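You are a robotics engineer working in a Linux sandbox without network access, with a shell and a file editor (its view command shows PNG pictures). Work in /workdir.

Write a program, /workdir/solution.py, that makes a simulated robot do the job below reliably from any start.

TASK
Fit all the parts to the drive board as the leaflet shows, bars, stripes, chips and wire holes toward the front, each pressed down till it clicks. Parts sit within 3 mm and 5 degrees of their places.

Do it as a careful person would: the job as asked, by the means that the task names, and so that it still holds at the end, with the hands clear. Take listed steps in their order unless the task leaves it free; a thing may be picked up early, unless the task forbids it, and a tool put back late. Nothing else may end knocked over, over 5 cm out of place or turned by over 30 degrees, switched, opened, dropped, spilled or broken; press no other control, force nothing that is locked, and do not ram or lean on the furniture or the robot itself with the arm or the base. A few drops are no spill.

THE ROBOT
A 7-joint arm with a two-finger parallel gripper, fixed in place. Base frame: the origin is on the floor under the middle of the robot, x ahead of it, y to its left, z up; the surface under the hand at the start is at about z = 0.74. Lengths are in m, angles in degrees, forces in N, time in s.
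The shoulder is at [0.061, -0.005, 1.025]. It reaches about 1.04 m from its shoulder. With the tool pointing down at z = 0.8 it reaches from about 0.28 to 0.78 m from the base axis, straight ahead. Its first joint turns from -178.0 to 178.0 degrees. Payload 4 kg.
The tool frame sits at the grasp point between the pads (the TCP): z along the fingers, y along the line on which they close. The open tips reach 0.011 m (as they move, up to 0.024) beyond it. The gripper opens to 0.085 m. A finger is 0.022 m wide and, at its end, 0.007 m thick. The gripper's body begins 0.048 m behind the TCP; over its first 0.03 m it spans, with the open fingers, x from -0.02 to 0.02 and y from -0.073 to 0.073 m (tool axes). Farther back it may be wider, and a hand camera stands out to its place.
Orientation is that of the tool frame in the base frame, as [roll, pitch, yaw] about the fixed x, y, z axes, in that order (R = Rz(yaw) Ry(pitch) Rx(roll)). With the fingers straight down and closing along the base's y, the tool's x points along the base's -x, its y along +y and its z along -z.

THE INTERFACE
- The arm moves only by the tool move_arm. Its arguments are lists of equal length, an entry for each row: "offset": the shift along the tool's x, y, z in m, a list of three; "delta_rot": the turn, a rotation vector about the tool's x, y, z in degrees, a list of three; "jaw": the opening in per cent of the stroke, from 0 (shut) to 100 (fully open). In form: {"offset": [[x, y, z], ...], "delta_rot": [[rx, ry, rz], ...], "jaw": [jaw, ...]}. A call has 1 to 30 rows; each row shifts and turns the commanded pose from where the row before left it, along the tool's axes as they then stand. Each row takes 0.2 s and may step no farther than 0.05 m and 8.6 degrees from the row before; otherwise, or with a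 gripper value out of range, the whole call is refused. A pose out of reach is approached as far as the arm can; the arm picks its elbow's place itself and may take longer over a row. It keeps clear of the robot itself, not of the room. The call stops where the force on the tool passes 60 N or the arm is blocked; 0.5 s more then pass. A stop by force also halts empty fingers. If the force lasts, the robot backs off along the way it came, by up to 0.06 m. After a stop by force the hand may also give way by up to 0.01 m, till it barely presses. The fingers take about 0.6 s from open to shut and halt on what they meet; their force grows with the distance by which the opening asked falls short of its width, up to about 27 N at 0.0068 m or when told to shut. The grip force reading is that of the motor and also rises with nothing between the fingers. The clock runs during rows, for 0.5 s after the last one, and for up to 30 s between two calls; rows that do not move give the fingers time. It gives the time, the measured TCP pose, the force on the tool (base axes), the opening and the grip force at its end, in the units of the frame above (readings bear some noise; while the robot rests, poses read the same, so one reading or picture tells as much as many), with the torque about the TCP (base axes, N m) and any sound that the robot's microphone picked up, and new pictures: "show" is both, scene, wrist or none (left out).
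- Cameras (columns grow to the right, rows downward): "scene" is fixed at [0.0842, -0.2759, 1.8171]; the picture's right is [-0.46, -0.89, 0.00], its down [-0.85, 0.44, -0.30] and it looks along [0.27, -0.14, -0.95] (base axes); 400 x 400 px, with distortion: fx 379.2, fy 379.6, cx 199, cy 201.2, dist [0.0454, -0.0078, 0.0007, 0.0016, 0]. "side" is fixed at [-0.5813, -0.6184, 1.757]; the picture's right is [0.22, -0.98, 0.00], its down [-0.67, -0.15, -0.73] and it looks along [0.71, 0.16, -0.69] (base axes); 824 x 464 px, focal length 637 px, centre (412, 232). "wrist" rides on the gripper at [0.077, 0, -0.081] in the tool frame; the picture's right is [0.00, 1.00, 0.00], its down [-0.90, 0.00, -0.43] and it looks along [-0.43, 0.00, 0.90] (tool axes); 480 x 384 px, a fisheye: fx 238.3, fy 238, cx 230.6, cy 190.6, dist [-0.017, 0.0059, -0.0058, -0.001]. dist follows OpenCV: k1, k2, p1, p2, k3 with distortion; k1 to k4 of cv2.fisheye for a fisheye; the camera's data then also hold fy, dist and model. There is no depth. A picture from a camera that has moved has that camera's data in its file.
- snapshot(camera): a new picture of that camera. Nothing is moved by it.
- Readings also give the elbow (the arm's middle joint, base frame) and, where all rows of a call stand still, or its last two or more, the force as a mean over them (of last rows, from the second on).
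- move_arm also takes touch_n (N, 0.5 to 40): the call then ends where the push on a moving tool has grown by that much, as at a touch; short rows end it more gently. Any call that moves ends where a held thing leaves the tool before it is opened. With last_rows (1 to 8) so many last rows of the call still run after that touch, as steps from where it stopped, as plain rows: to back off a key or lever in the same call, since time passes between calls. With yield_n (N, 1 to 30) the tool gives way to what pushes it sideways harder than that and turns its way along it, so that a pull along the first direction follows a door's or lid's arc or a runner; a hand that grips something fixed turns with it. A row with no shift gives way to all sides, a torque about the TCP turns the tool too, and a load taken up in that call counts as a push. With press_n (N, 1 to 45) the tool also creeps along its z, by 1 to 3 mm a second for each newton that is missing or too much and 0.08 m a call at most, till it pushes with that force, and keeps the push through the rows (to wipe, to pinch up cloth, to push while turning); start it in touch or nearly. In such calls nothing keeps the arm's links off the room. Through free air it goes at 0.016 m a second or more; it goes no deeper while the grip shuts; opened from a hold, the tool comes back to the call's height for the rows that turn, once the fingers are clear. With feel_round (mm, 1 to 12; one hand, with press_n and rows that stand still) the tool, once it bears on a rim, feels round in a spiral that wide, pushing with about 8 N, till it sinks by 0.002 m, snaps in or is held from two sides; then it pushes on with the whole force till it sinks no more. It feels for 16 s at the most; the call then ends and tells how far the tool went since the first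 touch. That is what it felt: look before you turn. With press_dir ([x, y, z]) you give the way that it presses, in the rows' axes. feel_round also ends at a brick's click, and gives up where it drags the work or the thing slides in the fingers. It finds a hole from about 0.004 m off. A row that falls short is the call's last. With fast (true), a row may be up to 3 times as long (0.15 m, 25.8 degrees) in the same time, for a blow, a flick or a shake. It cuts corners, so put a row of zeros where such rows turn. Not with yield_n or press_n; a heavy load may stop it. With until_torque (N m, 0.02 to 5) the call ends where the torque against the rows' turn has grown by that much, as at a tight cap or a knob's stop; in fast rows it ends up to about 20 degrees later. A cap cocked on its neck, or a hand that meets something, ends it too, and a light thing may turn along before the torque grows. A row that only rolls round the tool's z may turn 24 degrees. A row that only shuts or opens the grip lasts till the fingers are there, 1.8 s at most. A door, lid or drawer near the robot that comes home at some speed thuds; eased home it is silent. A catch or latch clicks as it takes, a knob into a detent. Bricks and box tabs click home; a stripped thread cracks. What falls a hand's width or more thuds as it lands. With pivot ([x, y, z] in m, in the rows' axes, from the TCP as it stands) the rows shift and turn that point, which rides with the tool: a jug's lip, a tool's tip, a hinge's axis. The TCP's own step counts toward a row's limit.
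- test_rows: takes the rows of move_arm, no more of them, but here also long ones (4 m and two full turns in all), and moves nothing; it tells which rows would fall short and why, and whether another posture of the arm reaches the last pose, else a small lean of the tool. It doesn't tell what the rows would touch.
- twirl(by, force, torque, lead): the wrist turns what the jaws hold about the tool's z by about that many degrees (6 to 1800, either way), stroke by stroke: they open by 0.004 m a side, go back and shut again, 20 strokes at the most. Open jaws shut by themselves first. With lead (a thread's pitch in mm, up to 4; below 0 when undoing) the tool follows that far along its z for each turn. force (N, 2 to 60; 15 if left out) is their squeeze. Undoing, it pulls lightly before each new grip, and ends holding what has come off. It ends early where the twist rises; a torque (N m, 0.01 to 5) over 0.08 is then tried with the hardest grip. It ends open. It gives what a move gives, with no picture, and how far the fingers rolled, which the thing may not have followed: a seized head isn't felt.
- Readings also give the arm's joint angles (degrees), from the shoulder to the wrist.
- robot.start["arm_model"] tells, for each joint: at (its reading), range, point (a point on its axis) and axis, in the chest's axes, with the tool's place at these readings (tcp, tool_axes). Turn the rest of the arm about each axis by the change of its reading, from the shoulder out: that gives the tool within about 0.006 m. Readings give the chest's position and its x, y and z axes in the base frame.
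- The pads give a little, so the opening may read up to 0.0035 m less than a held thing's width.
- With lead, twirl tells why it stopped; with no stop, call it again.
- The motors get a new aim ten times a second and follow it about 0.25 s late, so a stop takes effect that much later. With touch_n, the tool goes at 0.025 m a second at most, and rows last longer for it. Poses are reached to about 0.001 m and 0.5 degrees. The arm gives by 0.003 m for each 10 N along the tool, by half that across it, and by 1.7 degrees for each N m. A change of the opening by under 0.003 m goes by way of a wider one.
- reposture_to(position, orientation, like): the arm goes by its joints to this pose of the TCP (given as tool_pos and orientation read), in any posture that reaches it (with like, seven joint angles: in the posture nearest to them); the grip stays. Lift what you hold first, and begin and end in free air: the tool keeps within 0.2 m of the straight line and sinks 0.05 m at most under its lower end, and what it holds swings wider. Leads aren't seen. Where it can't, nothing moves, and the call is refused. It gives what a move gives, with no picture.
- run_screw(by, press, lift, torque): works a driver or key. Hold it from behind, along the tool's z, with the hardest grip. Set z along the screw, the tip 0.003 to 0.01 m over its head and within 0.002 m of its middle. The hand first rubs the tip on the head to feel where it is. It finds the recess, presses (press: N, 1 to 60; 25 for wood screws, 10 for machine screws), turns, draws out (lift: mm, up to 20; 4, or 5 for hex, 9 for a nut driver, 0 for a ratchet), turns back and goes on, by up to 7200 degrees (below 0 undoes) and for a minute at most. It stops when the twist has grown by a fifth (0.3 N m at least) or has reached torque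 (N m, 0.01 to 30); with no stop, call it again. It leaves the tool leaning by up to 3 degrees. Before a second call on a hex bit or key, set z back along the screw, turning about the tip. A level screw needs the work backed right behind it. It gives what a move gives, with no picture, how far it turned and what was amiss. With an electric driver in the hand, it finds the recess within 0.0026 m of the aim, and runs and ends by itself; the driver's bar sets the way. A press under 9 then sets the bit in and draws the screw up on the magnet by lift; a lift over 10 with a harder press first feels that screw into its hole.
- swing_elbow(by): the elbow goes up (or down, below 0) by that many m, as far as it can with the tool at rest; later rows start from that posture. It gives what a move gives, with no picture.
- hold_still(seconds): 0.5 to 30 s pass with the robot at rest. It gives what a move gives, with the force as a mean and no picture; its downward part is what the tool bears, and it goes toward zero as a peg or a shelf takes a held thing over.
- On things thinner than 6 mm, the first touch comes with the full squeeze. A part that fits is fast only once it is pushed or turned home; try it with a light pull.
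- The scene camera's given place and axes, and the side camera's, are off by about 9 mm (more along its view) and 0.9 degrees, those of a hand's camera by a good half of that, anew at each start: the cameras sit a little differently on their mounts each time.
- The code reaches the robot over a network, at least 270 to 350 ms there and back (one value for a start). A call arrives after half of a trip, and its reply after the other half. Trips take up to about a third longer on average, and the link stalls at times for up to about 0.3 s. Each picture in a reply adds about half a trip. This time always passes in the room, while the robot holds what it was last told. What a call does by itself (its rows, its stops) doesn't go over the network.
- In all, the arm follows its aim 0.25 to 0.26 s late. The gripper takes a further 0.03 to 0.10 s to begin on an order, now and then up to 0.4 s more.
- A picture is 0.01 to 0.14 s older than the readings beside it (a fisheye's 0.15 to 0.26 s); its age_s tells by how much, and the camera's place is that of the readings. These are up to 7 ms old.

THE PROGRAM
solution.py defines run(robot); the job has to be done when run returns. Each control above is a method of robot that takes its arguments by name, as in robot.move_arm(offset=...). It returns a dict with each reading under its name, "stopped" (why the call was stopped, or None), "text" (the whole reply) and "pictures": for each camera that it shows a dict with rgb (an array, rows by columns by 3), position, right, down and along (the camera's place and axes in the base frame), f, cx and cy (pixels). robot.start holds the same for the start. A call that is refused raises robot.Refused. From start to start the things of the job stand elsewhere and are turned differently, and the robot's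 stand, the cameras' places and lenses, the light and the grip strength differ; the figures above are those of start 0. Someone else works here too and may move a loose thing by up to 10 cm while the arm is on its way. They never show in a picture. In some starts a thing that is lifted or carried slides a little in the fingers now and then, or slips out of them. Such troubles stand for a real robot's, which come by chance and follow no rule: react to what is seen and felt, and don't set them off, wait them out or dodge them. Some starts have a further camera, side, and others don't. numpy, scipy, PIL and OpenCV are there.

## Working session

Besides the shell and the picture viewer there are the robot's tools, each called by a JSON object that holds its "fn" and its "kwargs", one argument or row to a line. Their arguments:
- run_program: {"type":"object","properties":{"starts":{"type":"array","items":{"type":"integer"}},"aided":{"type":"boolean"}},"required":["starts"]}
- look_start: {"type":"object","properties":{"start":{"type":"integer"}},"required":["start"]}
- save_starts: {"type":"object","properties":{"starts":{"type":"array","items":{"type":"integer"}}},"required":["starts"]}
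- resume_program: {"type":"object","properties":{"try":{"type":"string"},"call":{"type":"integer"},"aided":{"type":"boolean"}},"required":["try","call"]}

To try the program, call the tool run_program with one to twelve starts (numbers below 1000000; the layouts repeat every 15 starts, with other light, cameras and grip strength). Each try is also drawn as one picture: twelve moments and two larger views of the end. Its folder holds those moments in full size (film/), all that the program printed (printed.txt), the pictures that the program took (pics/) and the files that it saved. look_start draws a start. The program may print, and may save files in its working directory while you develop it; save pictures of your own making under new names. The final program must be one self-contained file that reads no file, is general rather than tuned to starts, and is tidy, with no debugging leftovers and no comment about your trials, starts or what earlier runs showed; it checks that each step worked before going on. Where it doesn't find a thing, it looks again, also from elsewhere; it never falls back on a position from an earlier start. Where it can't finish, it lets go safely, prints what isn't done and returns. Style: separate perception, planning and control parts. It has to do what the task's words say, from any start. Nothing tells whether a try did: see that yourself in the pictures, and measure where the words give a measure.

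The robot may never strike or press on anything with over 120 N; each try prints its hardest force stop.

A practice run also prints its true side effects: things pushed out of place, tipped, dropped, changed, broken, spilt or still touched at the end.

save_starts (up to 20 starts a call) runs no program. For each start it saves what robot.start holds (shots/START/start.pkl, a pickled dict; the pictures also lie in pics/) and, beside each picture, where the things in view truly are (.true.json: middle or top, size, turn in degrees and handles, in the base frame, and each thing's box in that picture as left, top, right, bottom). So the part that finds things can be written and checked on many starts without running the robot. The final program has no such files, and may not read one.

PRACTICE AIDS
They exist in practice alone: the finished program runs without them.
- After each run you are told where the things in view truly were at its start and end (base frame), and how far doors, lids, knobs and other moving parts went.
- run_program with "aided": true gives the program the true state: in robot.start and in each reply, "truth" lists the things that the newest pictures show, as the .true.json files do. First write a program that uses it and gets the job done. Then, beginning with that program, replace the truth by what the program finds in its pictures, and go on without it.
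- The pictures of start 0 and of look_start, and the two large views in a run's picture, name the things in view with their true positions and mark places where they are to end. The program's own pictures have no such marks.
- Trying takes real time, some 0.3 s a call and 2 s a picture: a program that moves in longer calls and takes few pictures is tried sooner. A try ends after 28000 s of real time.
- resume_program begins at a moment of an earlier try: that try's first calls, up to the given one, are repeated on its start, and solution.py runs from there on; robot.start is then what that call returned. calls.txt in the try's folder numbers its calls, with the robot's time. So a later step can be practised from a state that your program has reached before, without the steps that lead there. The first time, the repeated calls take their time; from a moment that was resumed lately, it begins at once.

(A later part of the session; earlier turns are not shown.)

View /workdir/v/t.png

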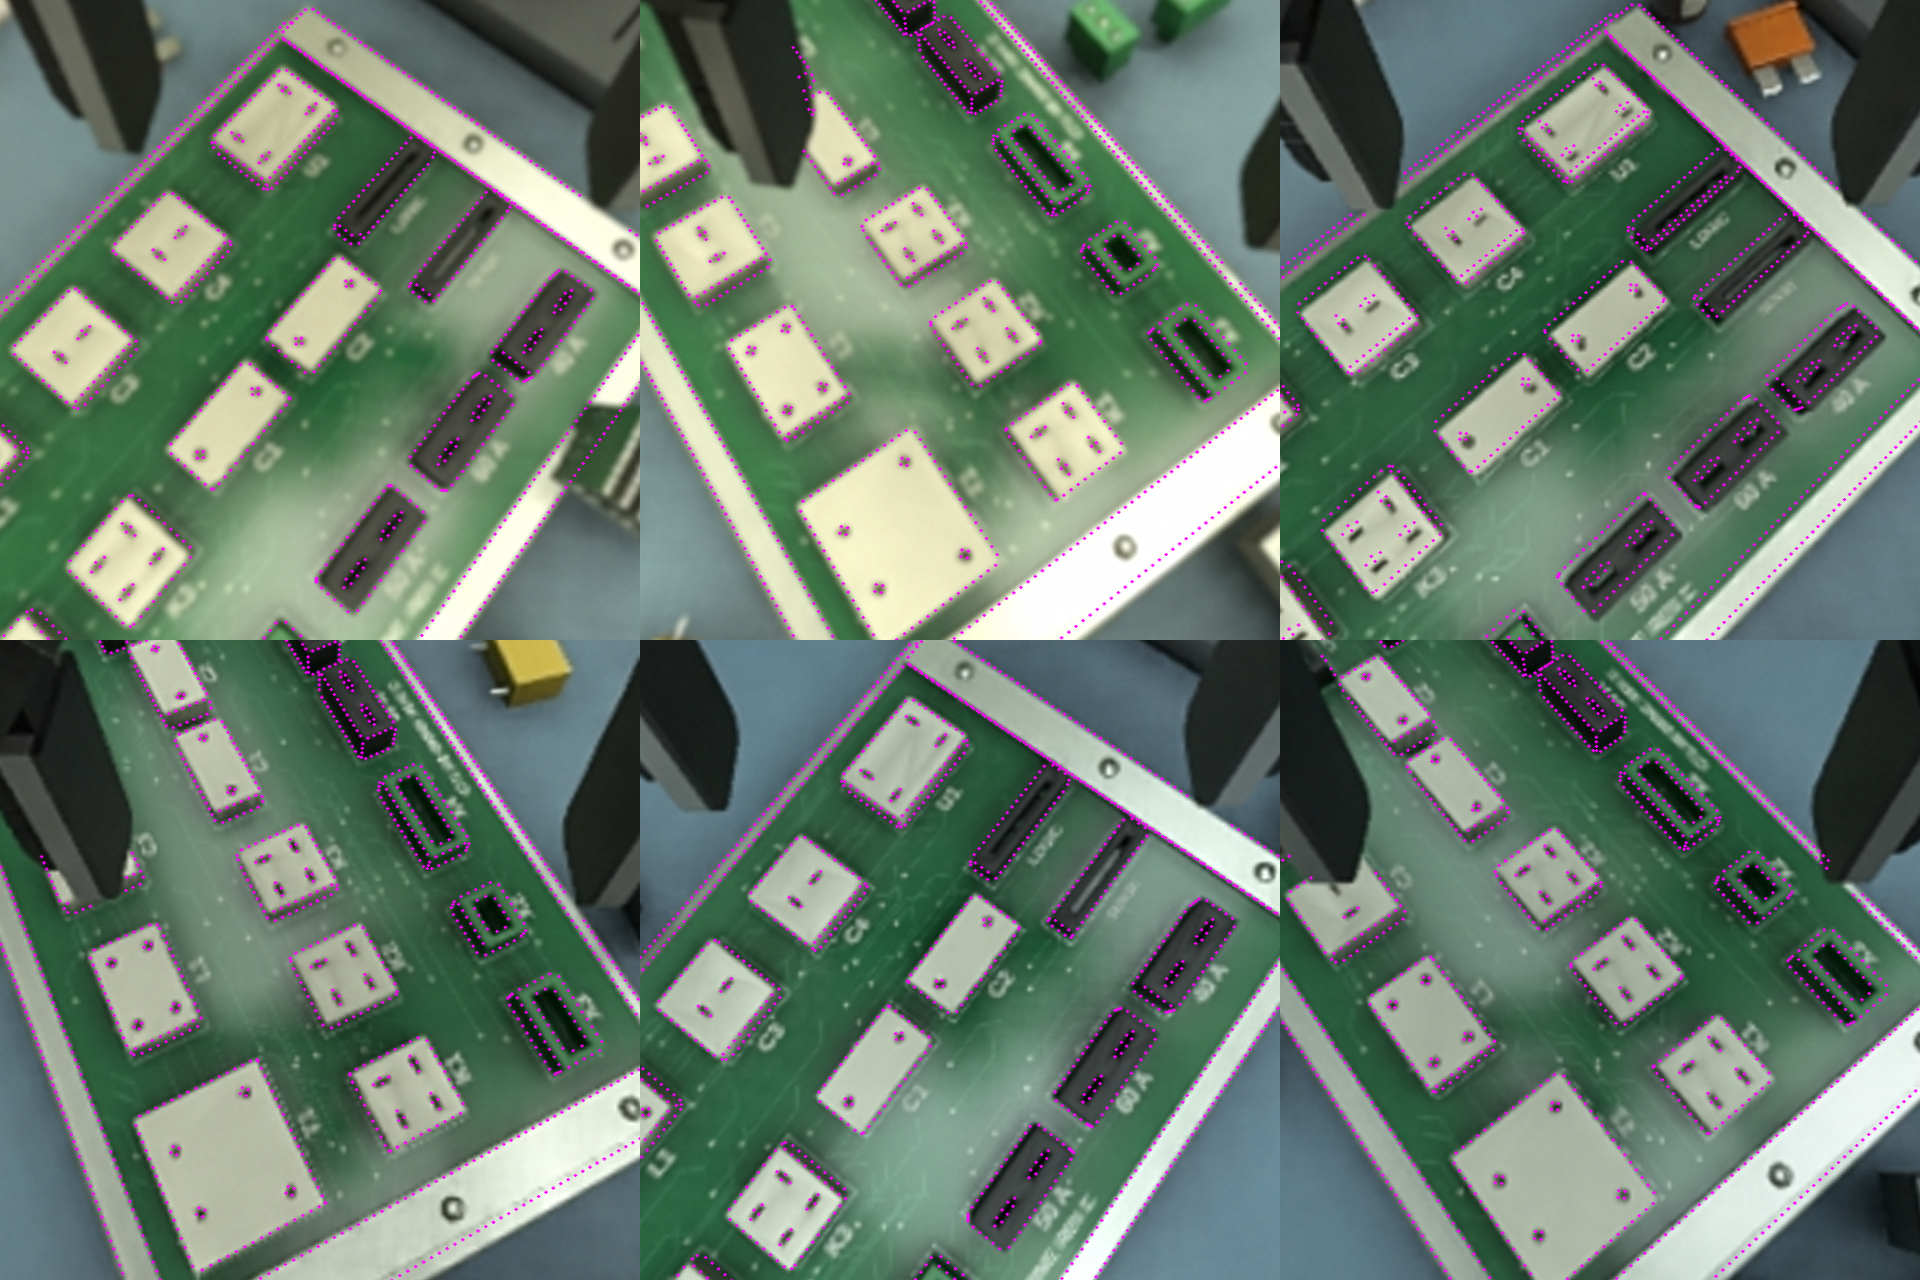

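```bash
cd /workdir && ls dev dev/src && wc -l dev/src/*
```

```text
dev:
ba0.py
ba1.py
ba2.py
base.py
build.sh
camu.py
crop.py
d.py
ex1.py
m1.py
m2.py
m3.py
m4.py
meas.py
mk.sh
mont.py
sol.py
src
t1.py
t2.py
x1.py
x2.py

dev/src:
00_head.py
10_geometry.py
20_catalogue.py
30_views.py
35_board.py
60_kinematics.py
80_arm.py
   15 dev/src/00_head.py
  210 dev/src/10_geometry.py
   92 dev/src/20_catalogue.py
  150 dev/src/30_views.py
   94 dev/src/35_board.py
   96 dev/src/60_kinematics.py
   86 dev/src/80_arm.py
  743 total
```

```bash
cd /workdir && cat dev/src/00_head* dev/src/10_geometry* dev/src/20_catalogue*
```

```text
"""Fits the nineteen parts of the drive board in the order of its leaflet.

The file has five sections: geometry, the catalogue of things, perception,
planning and control. Poses are 4 x 4 matrices in the base frame, lengths are
in metres (in the catalogue in millimetres) and angles are in degrees.
"""
import functools
import itertools
from dataclasses import dataclass, field

import cv2
import numpy as np
from scipy import ndimage
from scipy.spatial.transform import Rotation


# =============================================================================
# Geometry
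# =============================================================================

MM = 0.001
X, Y, Z = np.eye(3)


def unit(v):
    v = np.asarray(v, float)
    return v / (np.linalg.norm(v, axis=-1, keepdims=True) + 1e-12)


def turn(axis, degrees):
    return Rotation.from_rotvec(unit(axis) * np.radians(degrees)).as_matrix()


def rotvec(matrix):
    return Rotation.from_matrix(matrix).as_rotvec(degrees=True)


def frame(rotation=None, origin=(0, 0, 0)):
    pose = np.eye(4)
    if rotation is not None:
        pose[:3, :3] = rotation
    pose[:3, 3] = origin
    return pose


def inverse(pose):
    return frame(pose[:3, :3].T, -pose[:3, 3] @ pose[:3, :3])


def carry(pose, points):
    """The points, given in the pose's own axes, in the outer frame."""
    return np.asarray(points) @ pose[:3, :3].T + pose[:3, 3]


def shifted(pose, by):
    return frame(pose[:3, :3], pose[:3, 3] + by)


def nudged(pose, twist, about):
    """The pose moved by a twist (shift, rotation vector in radians) about a point."""
    rotation = Rotation.from_rotvec(twist[3:]).as_matrix()
    return frame(rotation @ pose[:3, :3], about + rotation @ (pose[:3, 3] - about) + twist[:3])


def between(start, end, share):
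    rotation = Rotation.from_rotvec(share * rotvec(start[:3, :3].T @ end[:3, :3]), degrees=True)
    return frame(start[:3, :3] @ rotation.as_matrix(), start[:3, 3] + share * (end[:3, 3] - start[:3, 3]))


def apart(a, b):
    """The distance and the angle between two poses."""
    return np.linalg.norm(a[:3, 3] - b[:3, 3]), np.linalg.norm(rotvec(a[:3, :3].T @ b[:3, :3]))


def heading(v):
    return np.degrees(np.arctan2(v[1], v[0]))


def angle_between(a, b):
    return np.degrees(np.arccos(np.clip(unit(a) @ unit(b), -1, 1)))


def sphere_points(count):
    index = np.arange(count) + 0.5
    z = 1 - 2 * index / count
    around = np.pi * (1 + 5 ** 0.5) * index
    return np.stack([np.sqrt(1 - z * z) * np.cos(around), np.sqrt(1 - z * z) * np.sin(around), z], 1)


class Solid:
    """A convex prism of one material; a mark is a solid of which only one face counts."""

    def __init__(self, outline, low, high, material, axis=2, smooth=False, mark=None):
        self.material, self.smooth, self.mark = material, smooth, mark
        count = len(outline)
        rings = [np.roll(np.c_[outline, np.full(count, level)], axis + 1, 1) * MM for level in (low, high)]
        self.corners = np.vstack(rings)
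        ring = np.arange(count)
        after = (ring + 1) % count
        self.faces = [[i, j, j + count, i + count] for i, j in zip(ring, after)]
        self.faces += [list(ring[::-1]), list(ring + count)]
        first = np.array([self.corners[face[:3]] for face in self.faces])
        self.normals = unit(np.cross(first[:, 1] - first[:, 0], first[:, 2] - first[:, 1]) / MM ** 2)
        self.offsets = np.sum(self.normals * first[:, 0], 1)
        self.edges = [(i, j, i, count, False) for i, j in zip(ring, after)]
        self.edges += [(i + count, j + count, i, count + 1, False) for i, j in zip(ring, after)]
        self.edges += [(j, j + count, i, j, smooth) for i, j in zip(ring, after)]

    def depth_inside(self, points):
        return -(points @ self.normals.T - self.offsets).max(-1)

    def entry(self, origins, directions, shrink=0.0):
        """How far each ray runs till it enters (infinity for a miss), and by which face."""
        slope = directions @ self.normals.T
        room = self.offsets - shrink - origins @ self.normals.T
        reach = room / np.where(np.abs(slope) < 1e-9, 1e-9, slope)
        inward = np.where(slope <= -1e-9, reach, -np.inf)
        near = inward.max(-1)
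        far = np.where(slope <= -1e-9, np.inf, reach).min(-1)
        return np.where((near < far) & (far > 0), near, np.inf), inward.argmax(-1)


def span(size):
    return (-size / 2, size / 2) if np.isscalar(size) else size


def box(x, y, z, material, at=(0, 0), mark=None):
    """A box from ranges (low, high), or from sizes about the middle."""
    (x0, x1), (y0, y1) = np.add(span(x), at[0]), np.add(span(y), at[1])
    return Solid([(x0, y0), (x1, y0), (x1, y1), (x0, y1)], *span(z), material, mark=mark)


def rod(radius, along, material, at=(0, 0), axis=2, sides=24, mark=None):
    around = (np.arange(sides) + 0.5) * 2 * np.pi / sides
    outline = radius * np.stack([np.cos(around), np.sin(around)], 1) + at
    return Solid(outline, *span(along), material, axis, smooth=True, mark=mark)


class Shape:
    """A rigid thing made of solids, with points along its edges and on its faces."""

    def __init__(self, solids, spacing=1.5):
        self.solids = solids
        self.bodies = [solid for solid in solids if solid.mark is None]
        self.corners = np.vstack([solid.corners for solid in self.bodies])
        self.low, self.high = self.corners.min(0), self.corners.max(0)
        self.middle = (self.low + self.high) / 2
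        self.radius = np.linalg.norm(self.corners - self.middle, axis=1).max()
        self.materials = sorted({solid.material for solid in solids})
        self.spacing = spacing * MM

    def blocks(self, points, toward, shrink=0.1 * MM):
        """Whether the shape stands in the rays that start at the points."""
        hidden = np.zeros(np.broadcast_shapes(np.shape(points), np.shape(toward))[:-1], bool)
        for solid in self.bodies:
            hidden |= np.isfinite(solid.entry(points, toward, shrink)[0])
        return hidden

    def cast(self, origin, directions):
        """The distance to the first solid on each ray, that solid's index and its normal."""
        distance = np.full(len(directions), np.inf)
        index = np.full(len(directions), -1)
        normal = np.zeros((len(directions), 3))
        for number, solid in enumerate(self.solids):
            centre = solid.corners.mean(0) - origin
            size = np.linalg.norm(solid.corners - solid.corners.mean(0), axis=1).max()
            near = np.flatnonzero(centre @ centre - (directions @ centre) ** 2 < size ** 2)
            reach, face = solid.entry(origin, directions[near])
            first = (reach < distance[near]) & (reach > 0)
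            near = near[first]
            distance[near], index[near], normal[near] = reach[first], number, solid.normals[face[first]]
        return distance, index, normal

    def edges(self):
        """Points on the edges: place, direction, the two faces' normals, smoothness, solid."""
        rows = []
        for number, solid in enumerate(self.solids):
            for i, j, a, b, smooth in solid.edges:
                normals = solid.normals[[a, b]]
                if solid.mark is not None and (normals @ solid.mark).max() < 0.9:
                    continue
                start, line = solid.corners[i], solid.corners[j] - solid.corners[i]
                length = np.linalg.norm(line)
                if length < 1.2 * MM:
                    continue
                margin = 0 if solid.smooth and not smooth else min(0.7 * MM / length, 0.4)
                count = max(1, round(length * (1 - 2 * margin) / self.spacing))
                for share in margin + (1 - 2 * margin) * (np.arange(count) + 0.5) / count:
                    rows.append((start + share * line, line / length, *normals, smooth, number))
        return [np.array(column) for column in zip(*rows)]

    def surface(self, spacing):
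        """Points on the outer faces: place, normal, area and index of the material."""
        rows = []
        for solid in self.solids:
            for face, normal in zip(solid.faces, solid.normals):
                if solid.mark is not None and normal @ solid.mark < 0.9:
                    continue
                points, area = face_points(solid.corners[face], spacing)
                free = np.ones(len(points), bool)
                for other in self.solids:
                    if other is not solid:
                        free &= other.depth_inside(points + normal * 0.02 * MM) < 0
                rows += [(point, normal, area, self.materials.index(solid.material)) for point in points[free]]
        return [np.array(column) for column in zip(*rows)]


def face_points(corners, spacing):
    """Evenly spread points on a rectangle or a regular polygon, and the area of each."""
    if len(corners) == 4:
        u, v = corners[1] - corners[0], corners[3] - corners[0]
        counts = [max(1, round(np.linalg.norm(side) / spacing)) for side in (u, v)]
        a, b = np.meshgrid(*[(np.arange(count) + 0.5) / count for count in counts])
        points = corners[0] + a.reshape(-1, 1) * u + b.reshape(-1, 1) * v
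        return points, np.linalg.norm(np.cross(u, v)) / len(points)
    centre = corners.mean(0)
    u = corners[0] - centre
    v = np.cross(unit(np.cross(u, corners[1] - centre)), u)
    area = np.pi * u @ u
    count = max(1, round(area / spacing ** 2))
    index = np.arange(count)
    radius, around = np.sqrt((index + 0.5 * (count > 1)) / count), index * 2.39996
    return centre + np.outer(radius * np.cos(around), u) + np.outer(radius * np.sin(around), v), area / count



# =============================================================================
# Catalogue: the parts, the board, the leaflet's order and the hand
# =============================================================================
# A part's origin is the middle of its body's underside, its front is -y and
# its pins point along -z. The board's origin is on the bench under its middle.

BENCH = 0.74


def on_top(x, y, level, material, at=(0, 0)):
    return box(x, y, (level - 0.05, level + 0.05), material, at, mark=Z)


def on_front(x, level, z, material, at=0):
    return box(x, (level - 0.05, level + 0.05), z, material, (at, 0), mark=-Y)


ALONG_X, ALONG_Y, ROUND = (4, 0.8), (0.8, 4), (1.5, 1.5)
PINS = {
    "film capacitor": [((-12, 0), ROUND), ((12, 0), ROUND)],
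    "fuse": [((-8, 0), (8.2, 0.8)), ((8, 0), (8.2, 0.8))],
    "relay": [((-6, -5.5), ALONG_X), ((6, -5.5), ALONG_X), ((-6, 5.5), ALONG_X), ((6, 5.5), ALONG_Y)],
    "ring inductor": [((x, y), ROUND) for x in (-11, 11) for y in (-6, 6)],
    "power module": [((x, y), ALONG_X if y < 0 else ALONG_Y) for x in (-12, 12) for y in (-6, 6)],
    "round capacitor": [((-5, 0), ALONG_Y), ((5, 0), ALONG_X)],
    "transformer": [(at, ROUND) for at in ((-15, -12), (15, -12), (-9, 12), (9, 12))],
}


def socket(at, x, y, top, material, pins=()):
    holes = [on_top(size[0] + 1, size[1] + 1, top, "black", np.add(at, place)) for place, size in pins]
    return [box(x, y, (26.4, top), material, at), *holes]


def board_shape():
    solids = [box(304, 188, (0, 8.2), "metal"), box(267, 160, (8.2, 26.4), "laminate"),
              box((133.4, 150), 161, (8.2, 27), "metal"), box((-150, -133.4), 161, (8.2, 27), "metal")]
    solids += socket((-102, 50), 44.4, 38.4, 33.8, "white", PINS["transformer"])
    solids += socket((-44, 52), 34.4, 22.4, 33.8, "white", PINS["ring inductor"])
    solids += socket((102, 55), 36.4, 24.4, 33.8, "white", PINS["power module"])
    for x in (5, 48):
        solids += socket((x, 52), 26.4, 26.4, 33.8, "white", PINS["round capacitor"])
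    for x in (-108, -68, -28):
        solids += socket((x, -4), 24.4, 24.4, 33.8, "white", PINS["relay"])
    for x in (18, 62):
        solids += socket((x, 0), 34.4, 17.4, 33.8, "white", PINS["film capacitor"])
    for x in (18, 60, 102):
        solids += socket((x, -54), 33, 12.8, 37.7, "black", PINS["fuse"])
    for y in (12, -19):
        solids += socket((108, y), 41.6, 8.9, 33.8, "black")
    for x, ways in ((-110, 3), (-72, 2), (-30, 4)):
        solids += socket((x, -54), 7.62 * ways + 3.4, 14.9, 34.7, "green", [((0, 0), (7.62 * ways - 4.5, 6.6))])
    return Shape(solids, spacing=2.5)


BOARD = board_shape()


def finger_reach(opening):
    """How far the finger tips stand beyond the TCP."""
    return -0.033 + np.sqrt(0.0575 ** 2 - (opening / 2 - 0.0055) ** 2)


def link(start, end, thickness, width):
    """A bar of the hand between two points (y, z), as wide as given along x."""
    along = unit(np.subtract(end, start)) * thickness / 2
    side = np.array([-along[1], along[0]])
    start, end = start - along, end + along
    return Solid([start - side, end - side, end + side, start + side], *span(width), "black", axis=0)


@functools.lru_cache(256)
def hand_shape(opening):
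    """The gripper in the tool frame; the two pads come first."""
    half, tip = opening / 2 / MM, finger_reach(opening) / MM
    joint = np.array([half + 7.7, tip - 44.5])
    elbow = joint + (18, -6.5)
    swing = np.arctan2(joint[0] - 13.2, joint[1] + 77.5) - np.arctan2(37, 44) + np.arctan2(31.5, -4.1)
    crank = (30.6, -83.5) + 31.8 * np.array([np.sin(swing), np.cos(swing)])
    solids = [box(22, sorted((side * half, side * (half + 7.5))), (tip - 38, tip), "black") for side in (-1, 1)]
    rib = np.array([(7, -40), (15, -40), (12, -10), (7, -7.5)]) + (half, tip)
    root = np.array([13.2, -77.5])
    for mirror in ((-1, 1), (1, 1)):
        solids += [Solid((rib * mirror)[::mirror[0]], -7, 7, "black", axis=0),
                   link(joint * mirror, elbow * mirror, 12, 27),
                   link(root * mirror, joint * mirror, 12, 28),
                   link(root * mirror, (0.33 * root + 0.67 * joint) * mirror, 13, 39),
                   link(crank * mirror, elbow * mirror, 13, 27)]
    solids += [box(64, 85, (-100, -59), "black"), rod(39, (-150, -70), "black", sides=12)]
    return Shape(solids)
```

```bash
cd /workdir && cat dev/src/30_views* dev/src/35_board*
```

```text
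# =============================================================================
# Perception: pictures and edges
# =============================================================================


class View:
    """A picture with its camera; pose holds the axes right, down and along."""

    def __init__(self, picture, tool=None, opening=None):
        self.rgb = np.asarray(picture["rgb"], np.float32)
        axes = np.stack([picture["right"], picture["down"], picture["along"]], 1)
        self.given = frame(Rotation.from_matrix(axes).as_matrix(), picture["position"])
        self.pose = self.given
        self.focal = np.array([picture["f"], picture.get("fy", picture["f"])])
        self.centre = np.array([picture["cx"], picture["cy"]])
        self.dist = np.asarray(picture.get("dist", np.zeros(5)), float)
        self.fisheye = picture.get("model") == "fisheye"
        self.tool, self.opening = tool, opening

    @property
    def eye(self):
        return self.pose[:3, 3]

    def project(self, points):
        """Pixels (column, row) of points; far outside the picture for those not in front."""
        x, y, z = np.moveaxis((points - self.eye) @ self.pose[:3, :3], -1, 0)
        k = self.dist
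        if self.fisheye:
            radius = np.hypot(x, y) + 1e-12
            angle = np.arctan2(radius, z)
            a2 = np.minimum(angle, 1.3) ** 2
            scale = angle * (1 + a2 * (k[0] + a2 * (k[1] + a2 * (k[2] + a2 * k[3])))) / radius
            x, y = x * scale, y * scale
        else:
            x, y = np.clip(x / np.maximum(z, 1e-6), -2, 2), np.clip(y / np.maximum(z, 1e-6), -2, 2)
            r2 = x * x + y * y
            scale = 1 + r2 * (k[0] + r2 * (k[1] + r2 * k[4]))
            x, y = (x * scale + 2 * k[2] * x * y + k[3] * (r2 + 2 * x * x),
                    y * scale + 2 * k[3] * x * y + k[2] * (r2 + 2 * y * y))
        return np.stack([x, y], -1) * self.focal + self.centre

    def rays(self, pixels):
        matrix = np.array([[self.focal[0], 0, self.centre[0]], [0, self.focal[1], self.centre[1]], [0, 0, 1]])
        undistort = cv2.fisheye.undistortPoints if self.fisheye else cv2.undistortPoints
        flat = undistort(np.reshape(pixels, (-1, 1, 2)).astype(float), matrix, self.dist)[:, 0]
        return (unit(np.c_[flat, np.ones(len(flat))]) @ self.pose[:3, :3].T).reshape(*np.shape(pixels)[:-1], 3)

    def contains(self, pixels, margin=2):
        rows, columns = self.rgb.shape[:2]
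        inside = (pixels >= margin).all(-1) & (pixels <= np.array([columns, rows]) - 1 - margin).all(-1)
        if self.fisheye:
            inside &= np.linalg.norm((pixels - self.centre) / self.focal, axis=-1) < 1.0
        return inside

    def shows(self, points, others=()):
        """Whether points lie in the picture and neither behind the hand nor behind other things."""
        visible = self.contains(self.project(points))
        hand = [] if self.tool is None else [(hand_shape(self.opening), self.tool)]
        for shape, pose in hand + list(others):
            local = carry(inverse(pose), points[visible])
            toward = unit(carry(inverse(pose), self.eye) - local)
            visible[visible] = ~shape.blocks(local + 0.5 * MM * toward, toward, shrink=-0.3 * MM)
        return visible

    def sample(self, pixels, image=None):
        """The picture (or another of its size) at pixels given as rows x columns x 2."""
        pixels = pixels.astype(np.float32)
        return cv2.remap(self.rgb if image is None else image, pixels[..., 0], pixels[..., 1],
                         cv2.INTER_CUBIC, borderMode=cv2.BORDER_REPLICATE)


@dataclass
class EdgeMatches:
    """For points on a shape's edges: how far along `across` the picture has the edge."""
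    points: np.ndarray
    across: np.ndarray
    offset: np.ndarray
    pixel: np.ndarray
    strength: np.ndarray
    outline: np.ndarray
    index: np.ndarray

    def rows(self, about):
        """How each offset changes with a twist of the shape about a point."""
        return np.c_[self.across, np.cross(self.points - about, self.across)]

    def weights(self, scale, offset=None):
        """Robust weights (1 / m^2), with the scale of outliers in pixels."""
        miss = (self.offset if offset is None else offset) / self.pixel
        return self.strength / (1 + (miss / scale) ** 2) ** 2 / (0.5 * self.pixel) ** 2


def facing_edges(shape, eye):
    """The indices of the edge points seen from a place in the shape's own frame, and which are outline."""
    points, _, first, second, smooth, number = shape.edges
    toward = unit(eye - points)
    a, b = np.sum(first * toward, 1), np.sum(second * toward, 1)
    mark = np.array([np.zeros(3) if solid.mark is None else solid.mark for solid in shape.solids])[number]
    plain = ~mark.any(1)
    outline = plain & (a * b < 0)
    crease = plain & (np.minimum(a, b) > 0.2) & ~smooth
    index = np.flatnonzero(outline | crease | (np.sum(mark * toward, 1) > 0.3))
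    index = index[~shape.blocks(points[index], toward[index])]
    return index, outline[index]


def visible_edges(view, shape, pose, others=()):
    """Like facing_edges, without the points that the hand or other (shape, pose) pairs hide."""
    index, outline = facing_edges(shape, carry(inverse(pose), view.eye))
    seen = view.shows(carry(pose, shape.edges[0][index]), others)
    return index[seen], outline[seen]


def match_edges(view, shape, pose, reach, seen):
    """Looks across each visible edge, up to reach pixels, for the step in colour."""
    index, outline = seen
    points = carry(pose, shape.edges[0][index])
    along = shape.edges[1][index] @ pose[:3, :3].T
    sight = points - view.eye
    across = np.cross(along, unit(sight))
    slant = np.linalg.norm(across, axis=1)
    across = unit(across)
    outward = (shape.edges[2][index] + shape.edges[3][index]) @ pose[:3, :3].T
    across *= np.where(np.sum(across * outward, 1) < 0, -1, 1)[:, None]
    pixel = np.linalg.norm(sight, axis=1) / view.focal[0]
    if not len(index):
        return EdgeMatches(points, across, pixel, pixel, pixel, outline, index)
    step = 0.25
    steps = np.arange(-reach - 1.5, reach + 1.51, step)
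    origin = view.project(points)
    out = view.project(points + across * pixel[:, None]) - origin
    side = unit(view.project(points + along * pixel[:, None]) - origin)
    line = origin[:, None] + steps[:, None] * out[:, None]
    profile = sum(view.sample(line + k * side[:, None]) for k in (-0.8, 0, 0.8)) / 3
    change = ndimage.gaussian_filter1d(profile, 0.45 / step, axis=1, order=1, mode="nearest") / step
    grey = change.mean(-1)
    size = np.sqrt(grey ** 2 + 4 * np.mean((change - grey[..., None]) ** 2, -1))
    contrast = size / (0.035 * profile.mean(-1) + 2.5)
    peak = np.zeros(size.shape, bool)
    peak[:, 1:-1] = (size[:, 1:-1] >= size[:, :-2]) & (size[:, 1:-1] > size[:, 2:])
    peak &= np.abs(steps) <= reach
    merit = peak * np.minimum(contrast, 3) * np.exp(-(steps / reach) ** 2)
    best = np.clip(merit.argmax(1), 1, len(steps) - 2)
    row = np.arange(len(best))
    before, top, after = (size[row, best + k] for k in (-1, 0, 1))
    place = steps[best] + step * np.clip(0.5 * (before - after) / np.minimum(before - 2 * top + after, -1e-6), -1, 1)
    strength = np.clip(contrast[row, best] - 0.4, 0, 1) * (merit[row, best] > 0) * np.clip(slant * 1.3, 0, 1)
    return EdgeMatches(points, across, place * pixel, pixel, strength, outline, index)



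# =============================================================================
# Perception: the board and the hand camera's mount
# =============================================================================


def plane_grid(half_x, half_y, cell, level=0.0):
    """Points of a level plane, laid out like a picture from above."""
    x, y = np.meshgrid(np.arange(-half_x, half_x + cell / 2, cell), np.arange(half_y, -half_y - cell / 2, -cell))
    return np.stack([x, y, np.full(x.shape, level)], -1)


@functools.lru_cache
def board_pattern(cell):
    """The empty board from above, in rough colours."""
    paint = {"laminate": (70, 125, 80), "green": (55, 110, 60), "white": (200, 200, 180),
             "metal": (190, 190, 175), "black": (55, 55, 55)}
    colours = np.float32([paint[solid.material] for solid in BOARD.solids] + [(95, 120, 130)])
    grid = plane_grid(0.156, 0.096, cell, 0.03)
    eye = 5 * Z
    index = BOARD.cast(eye, unit(grid.reshape(-1, 3) - eye))[1]
    return cv2.GaussianBlur(colours[index].reshape(grid.shape), (0, 0), 0.8)


def match_board(view, middle, half, yaws, cell=3 * MM):
    """The board pose that fits the picture best within a square, and the likeness (up to 1)."""
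    pattern = board_pattern(cell)
    grid = plane_grid(half + 0.156, half + 0.096, cell, 0.03)
    best = (-1.0, None)
    for yaw in yaws:
        plane = frame(turn(Z, yaw), (*middle[:2], BENCH))
        likeness = cv2.matchTemplate(view.sample(view.project(carry(plane, grid))), pattern, cv2.TM_CCOEFF_NORMED)
        _, peak, _, (column, row) = cv2.minMaxLoc(likeness)
        if peak > best[0]:
            at = grid[row + pattern.shape[0] // 2, column + pattern.shape[1] // 2] * (1, 1, 0)
            best = (peak, plane @ frame(None, at))
    return best[1], best[0]


def locate_board(view, middle, half):
    """Searches all turns coarsely, then finely round the best."""
    pose, _ = match_board(view, middle, half, range(0, 360, 4), cell=6 * MM)
    return match_board(view, pose[:3, 3], 0.018, heading(pose[:3, 0]) + np.arange(-4, 4.1, 0.5))


def solve_edges(blocks, stiffness, pull, reach):
    """Robust least squares over (matches, rows) blocks, with a spring on each unknown."""
    change = np.zeros(len(stiffness))
    for scale in (reach, reach / 2, reach / 3):
        normal, right = np.diag(stiffness), stiffness * pull
        for matches, rows in blocks:
            weighted = rows.T * matches.weights(max(scale, 0.6), matches.offset - rows @ change)
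            normal, right = normal + weighted @ rows, right + weighted @ matches.offset
        change = np.linalg.solve(normal, right)
    return change


def edge_share(matches):
    """The share of the edge points that the pictures confirm."""
    found = [each.strength * (np.abs(each.offset) < 0.8 * each.pixel) for each in matches]
    return np.concatenate(found).sum() / (sum(map(len, found)) + 10)


def calibrate(views, board, mount, reaches):
    """Fits the board's pose and the camera's mount to the board's edges.

    The mount is the camera's true pose in its given pose. Each view may also be a little
    off by itself. Returns the two poses and the share of edges that were confirmed.
    """
    spread = [0.05, 0.05, 0.0001, 0.0001, 0.0001, 0.2] + [0.006] * 3 + [0.012] * 3
    spread += ([0.35 * MM] * 3 + [0.001] * 3) * len(views)
    moved = np.zeros(len(spread))
    for reach in reaches:
        blocks = []
        for number, view in enumerate(views):
            own = slice(12 + 6 * number, 18 + 6 * number)
            view.pose = view.given @ mount
            view.pose = nudged(view.pose, moved[own], view.eye)
            matches = match_edges(view, BOARD, board, reach, visible_edges(view, BOARD, board))
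            rows = np.zeros((len(matches.offset), len(spread)))
            rows[:, :6], rows[:, own] = matches.rows(board[:3, 3]), -matches.rows(view.eye)
            rows[:, 6:12] = rows[:, own] @ np.kron(np.eye(2), view.pose[:3, :3])
            blocks.append((matches, rows))
        change = solve_edges(blocks, np.power(spread, -2.0), -moved, reach)
        moved += change
        board = nudged(board, change[:6], board[:3, 3])
        mount = mount @ nudged(np.eye(4), change[6:12], np.zeros(3))
    return levelled(board), mount, edge_share([matches for matches, _ in blocks])


def levelled(pose):
    """The nearest pose that stands flat on the bench."""
    return frame(turn(Z, heading(pose[:3, 0])), (*pose[:2, 3], BENCH))
```

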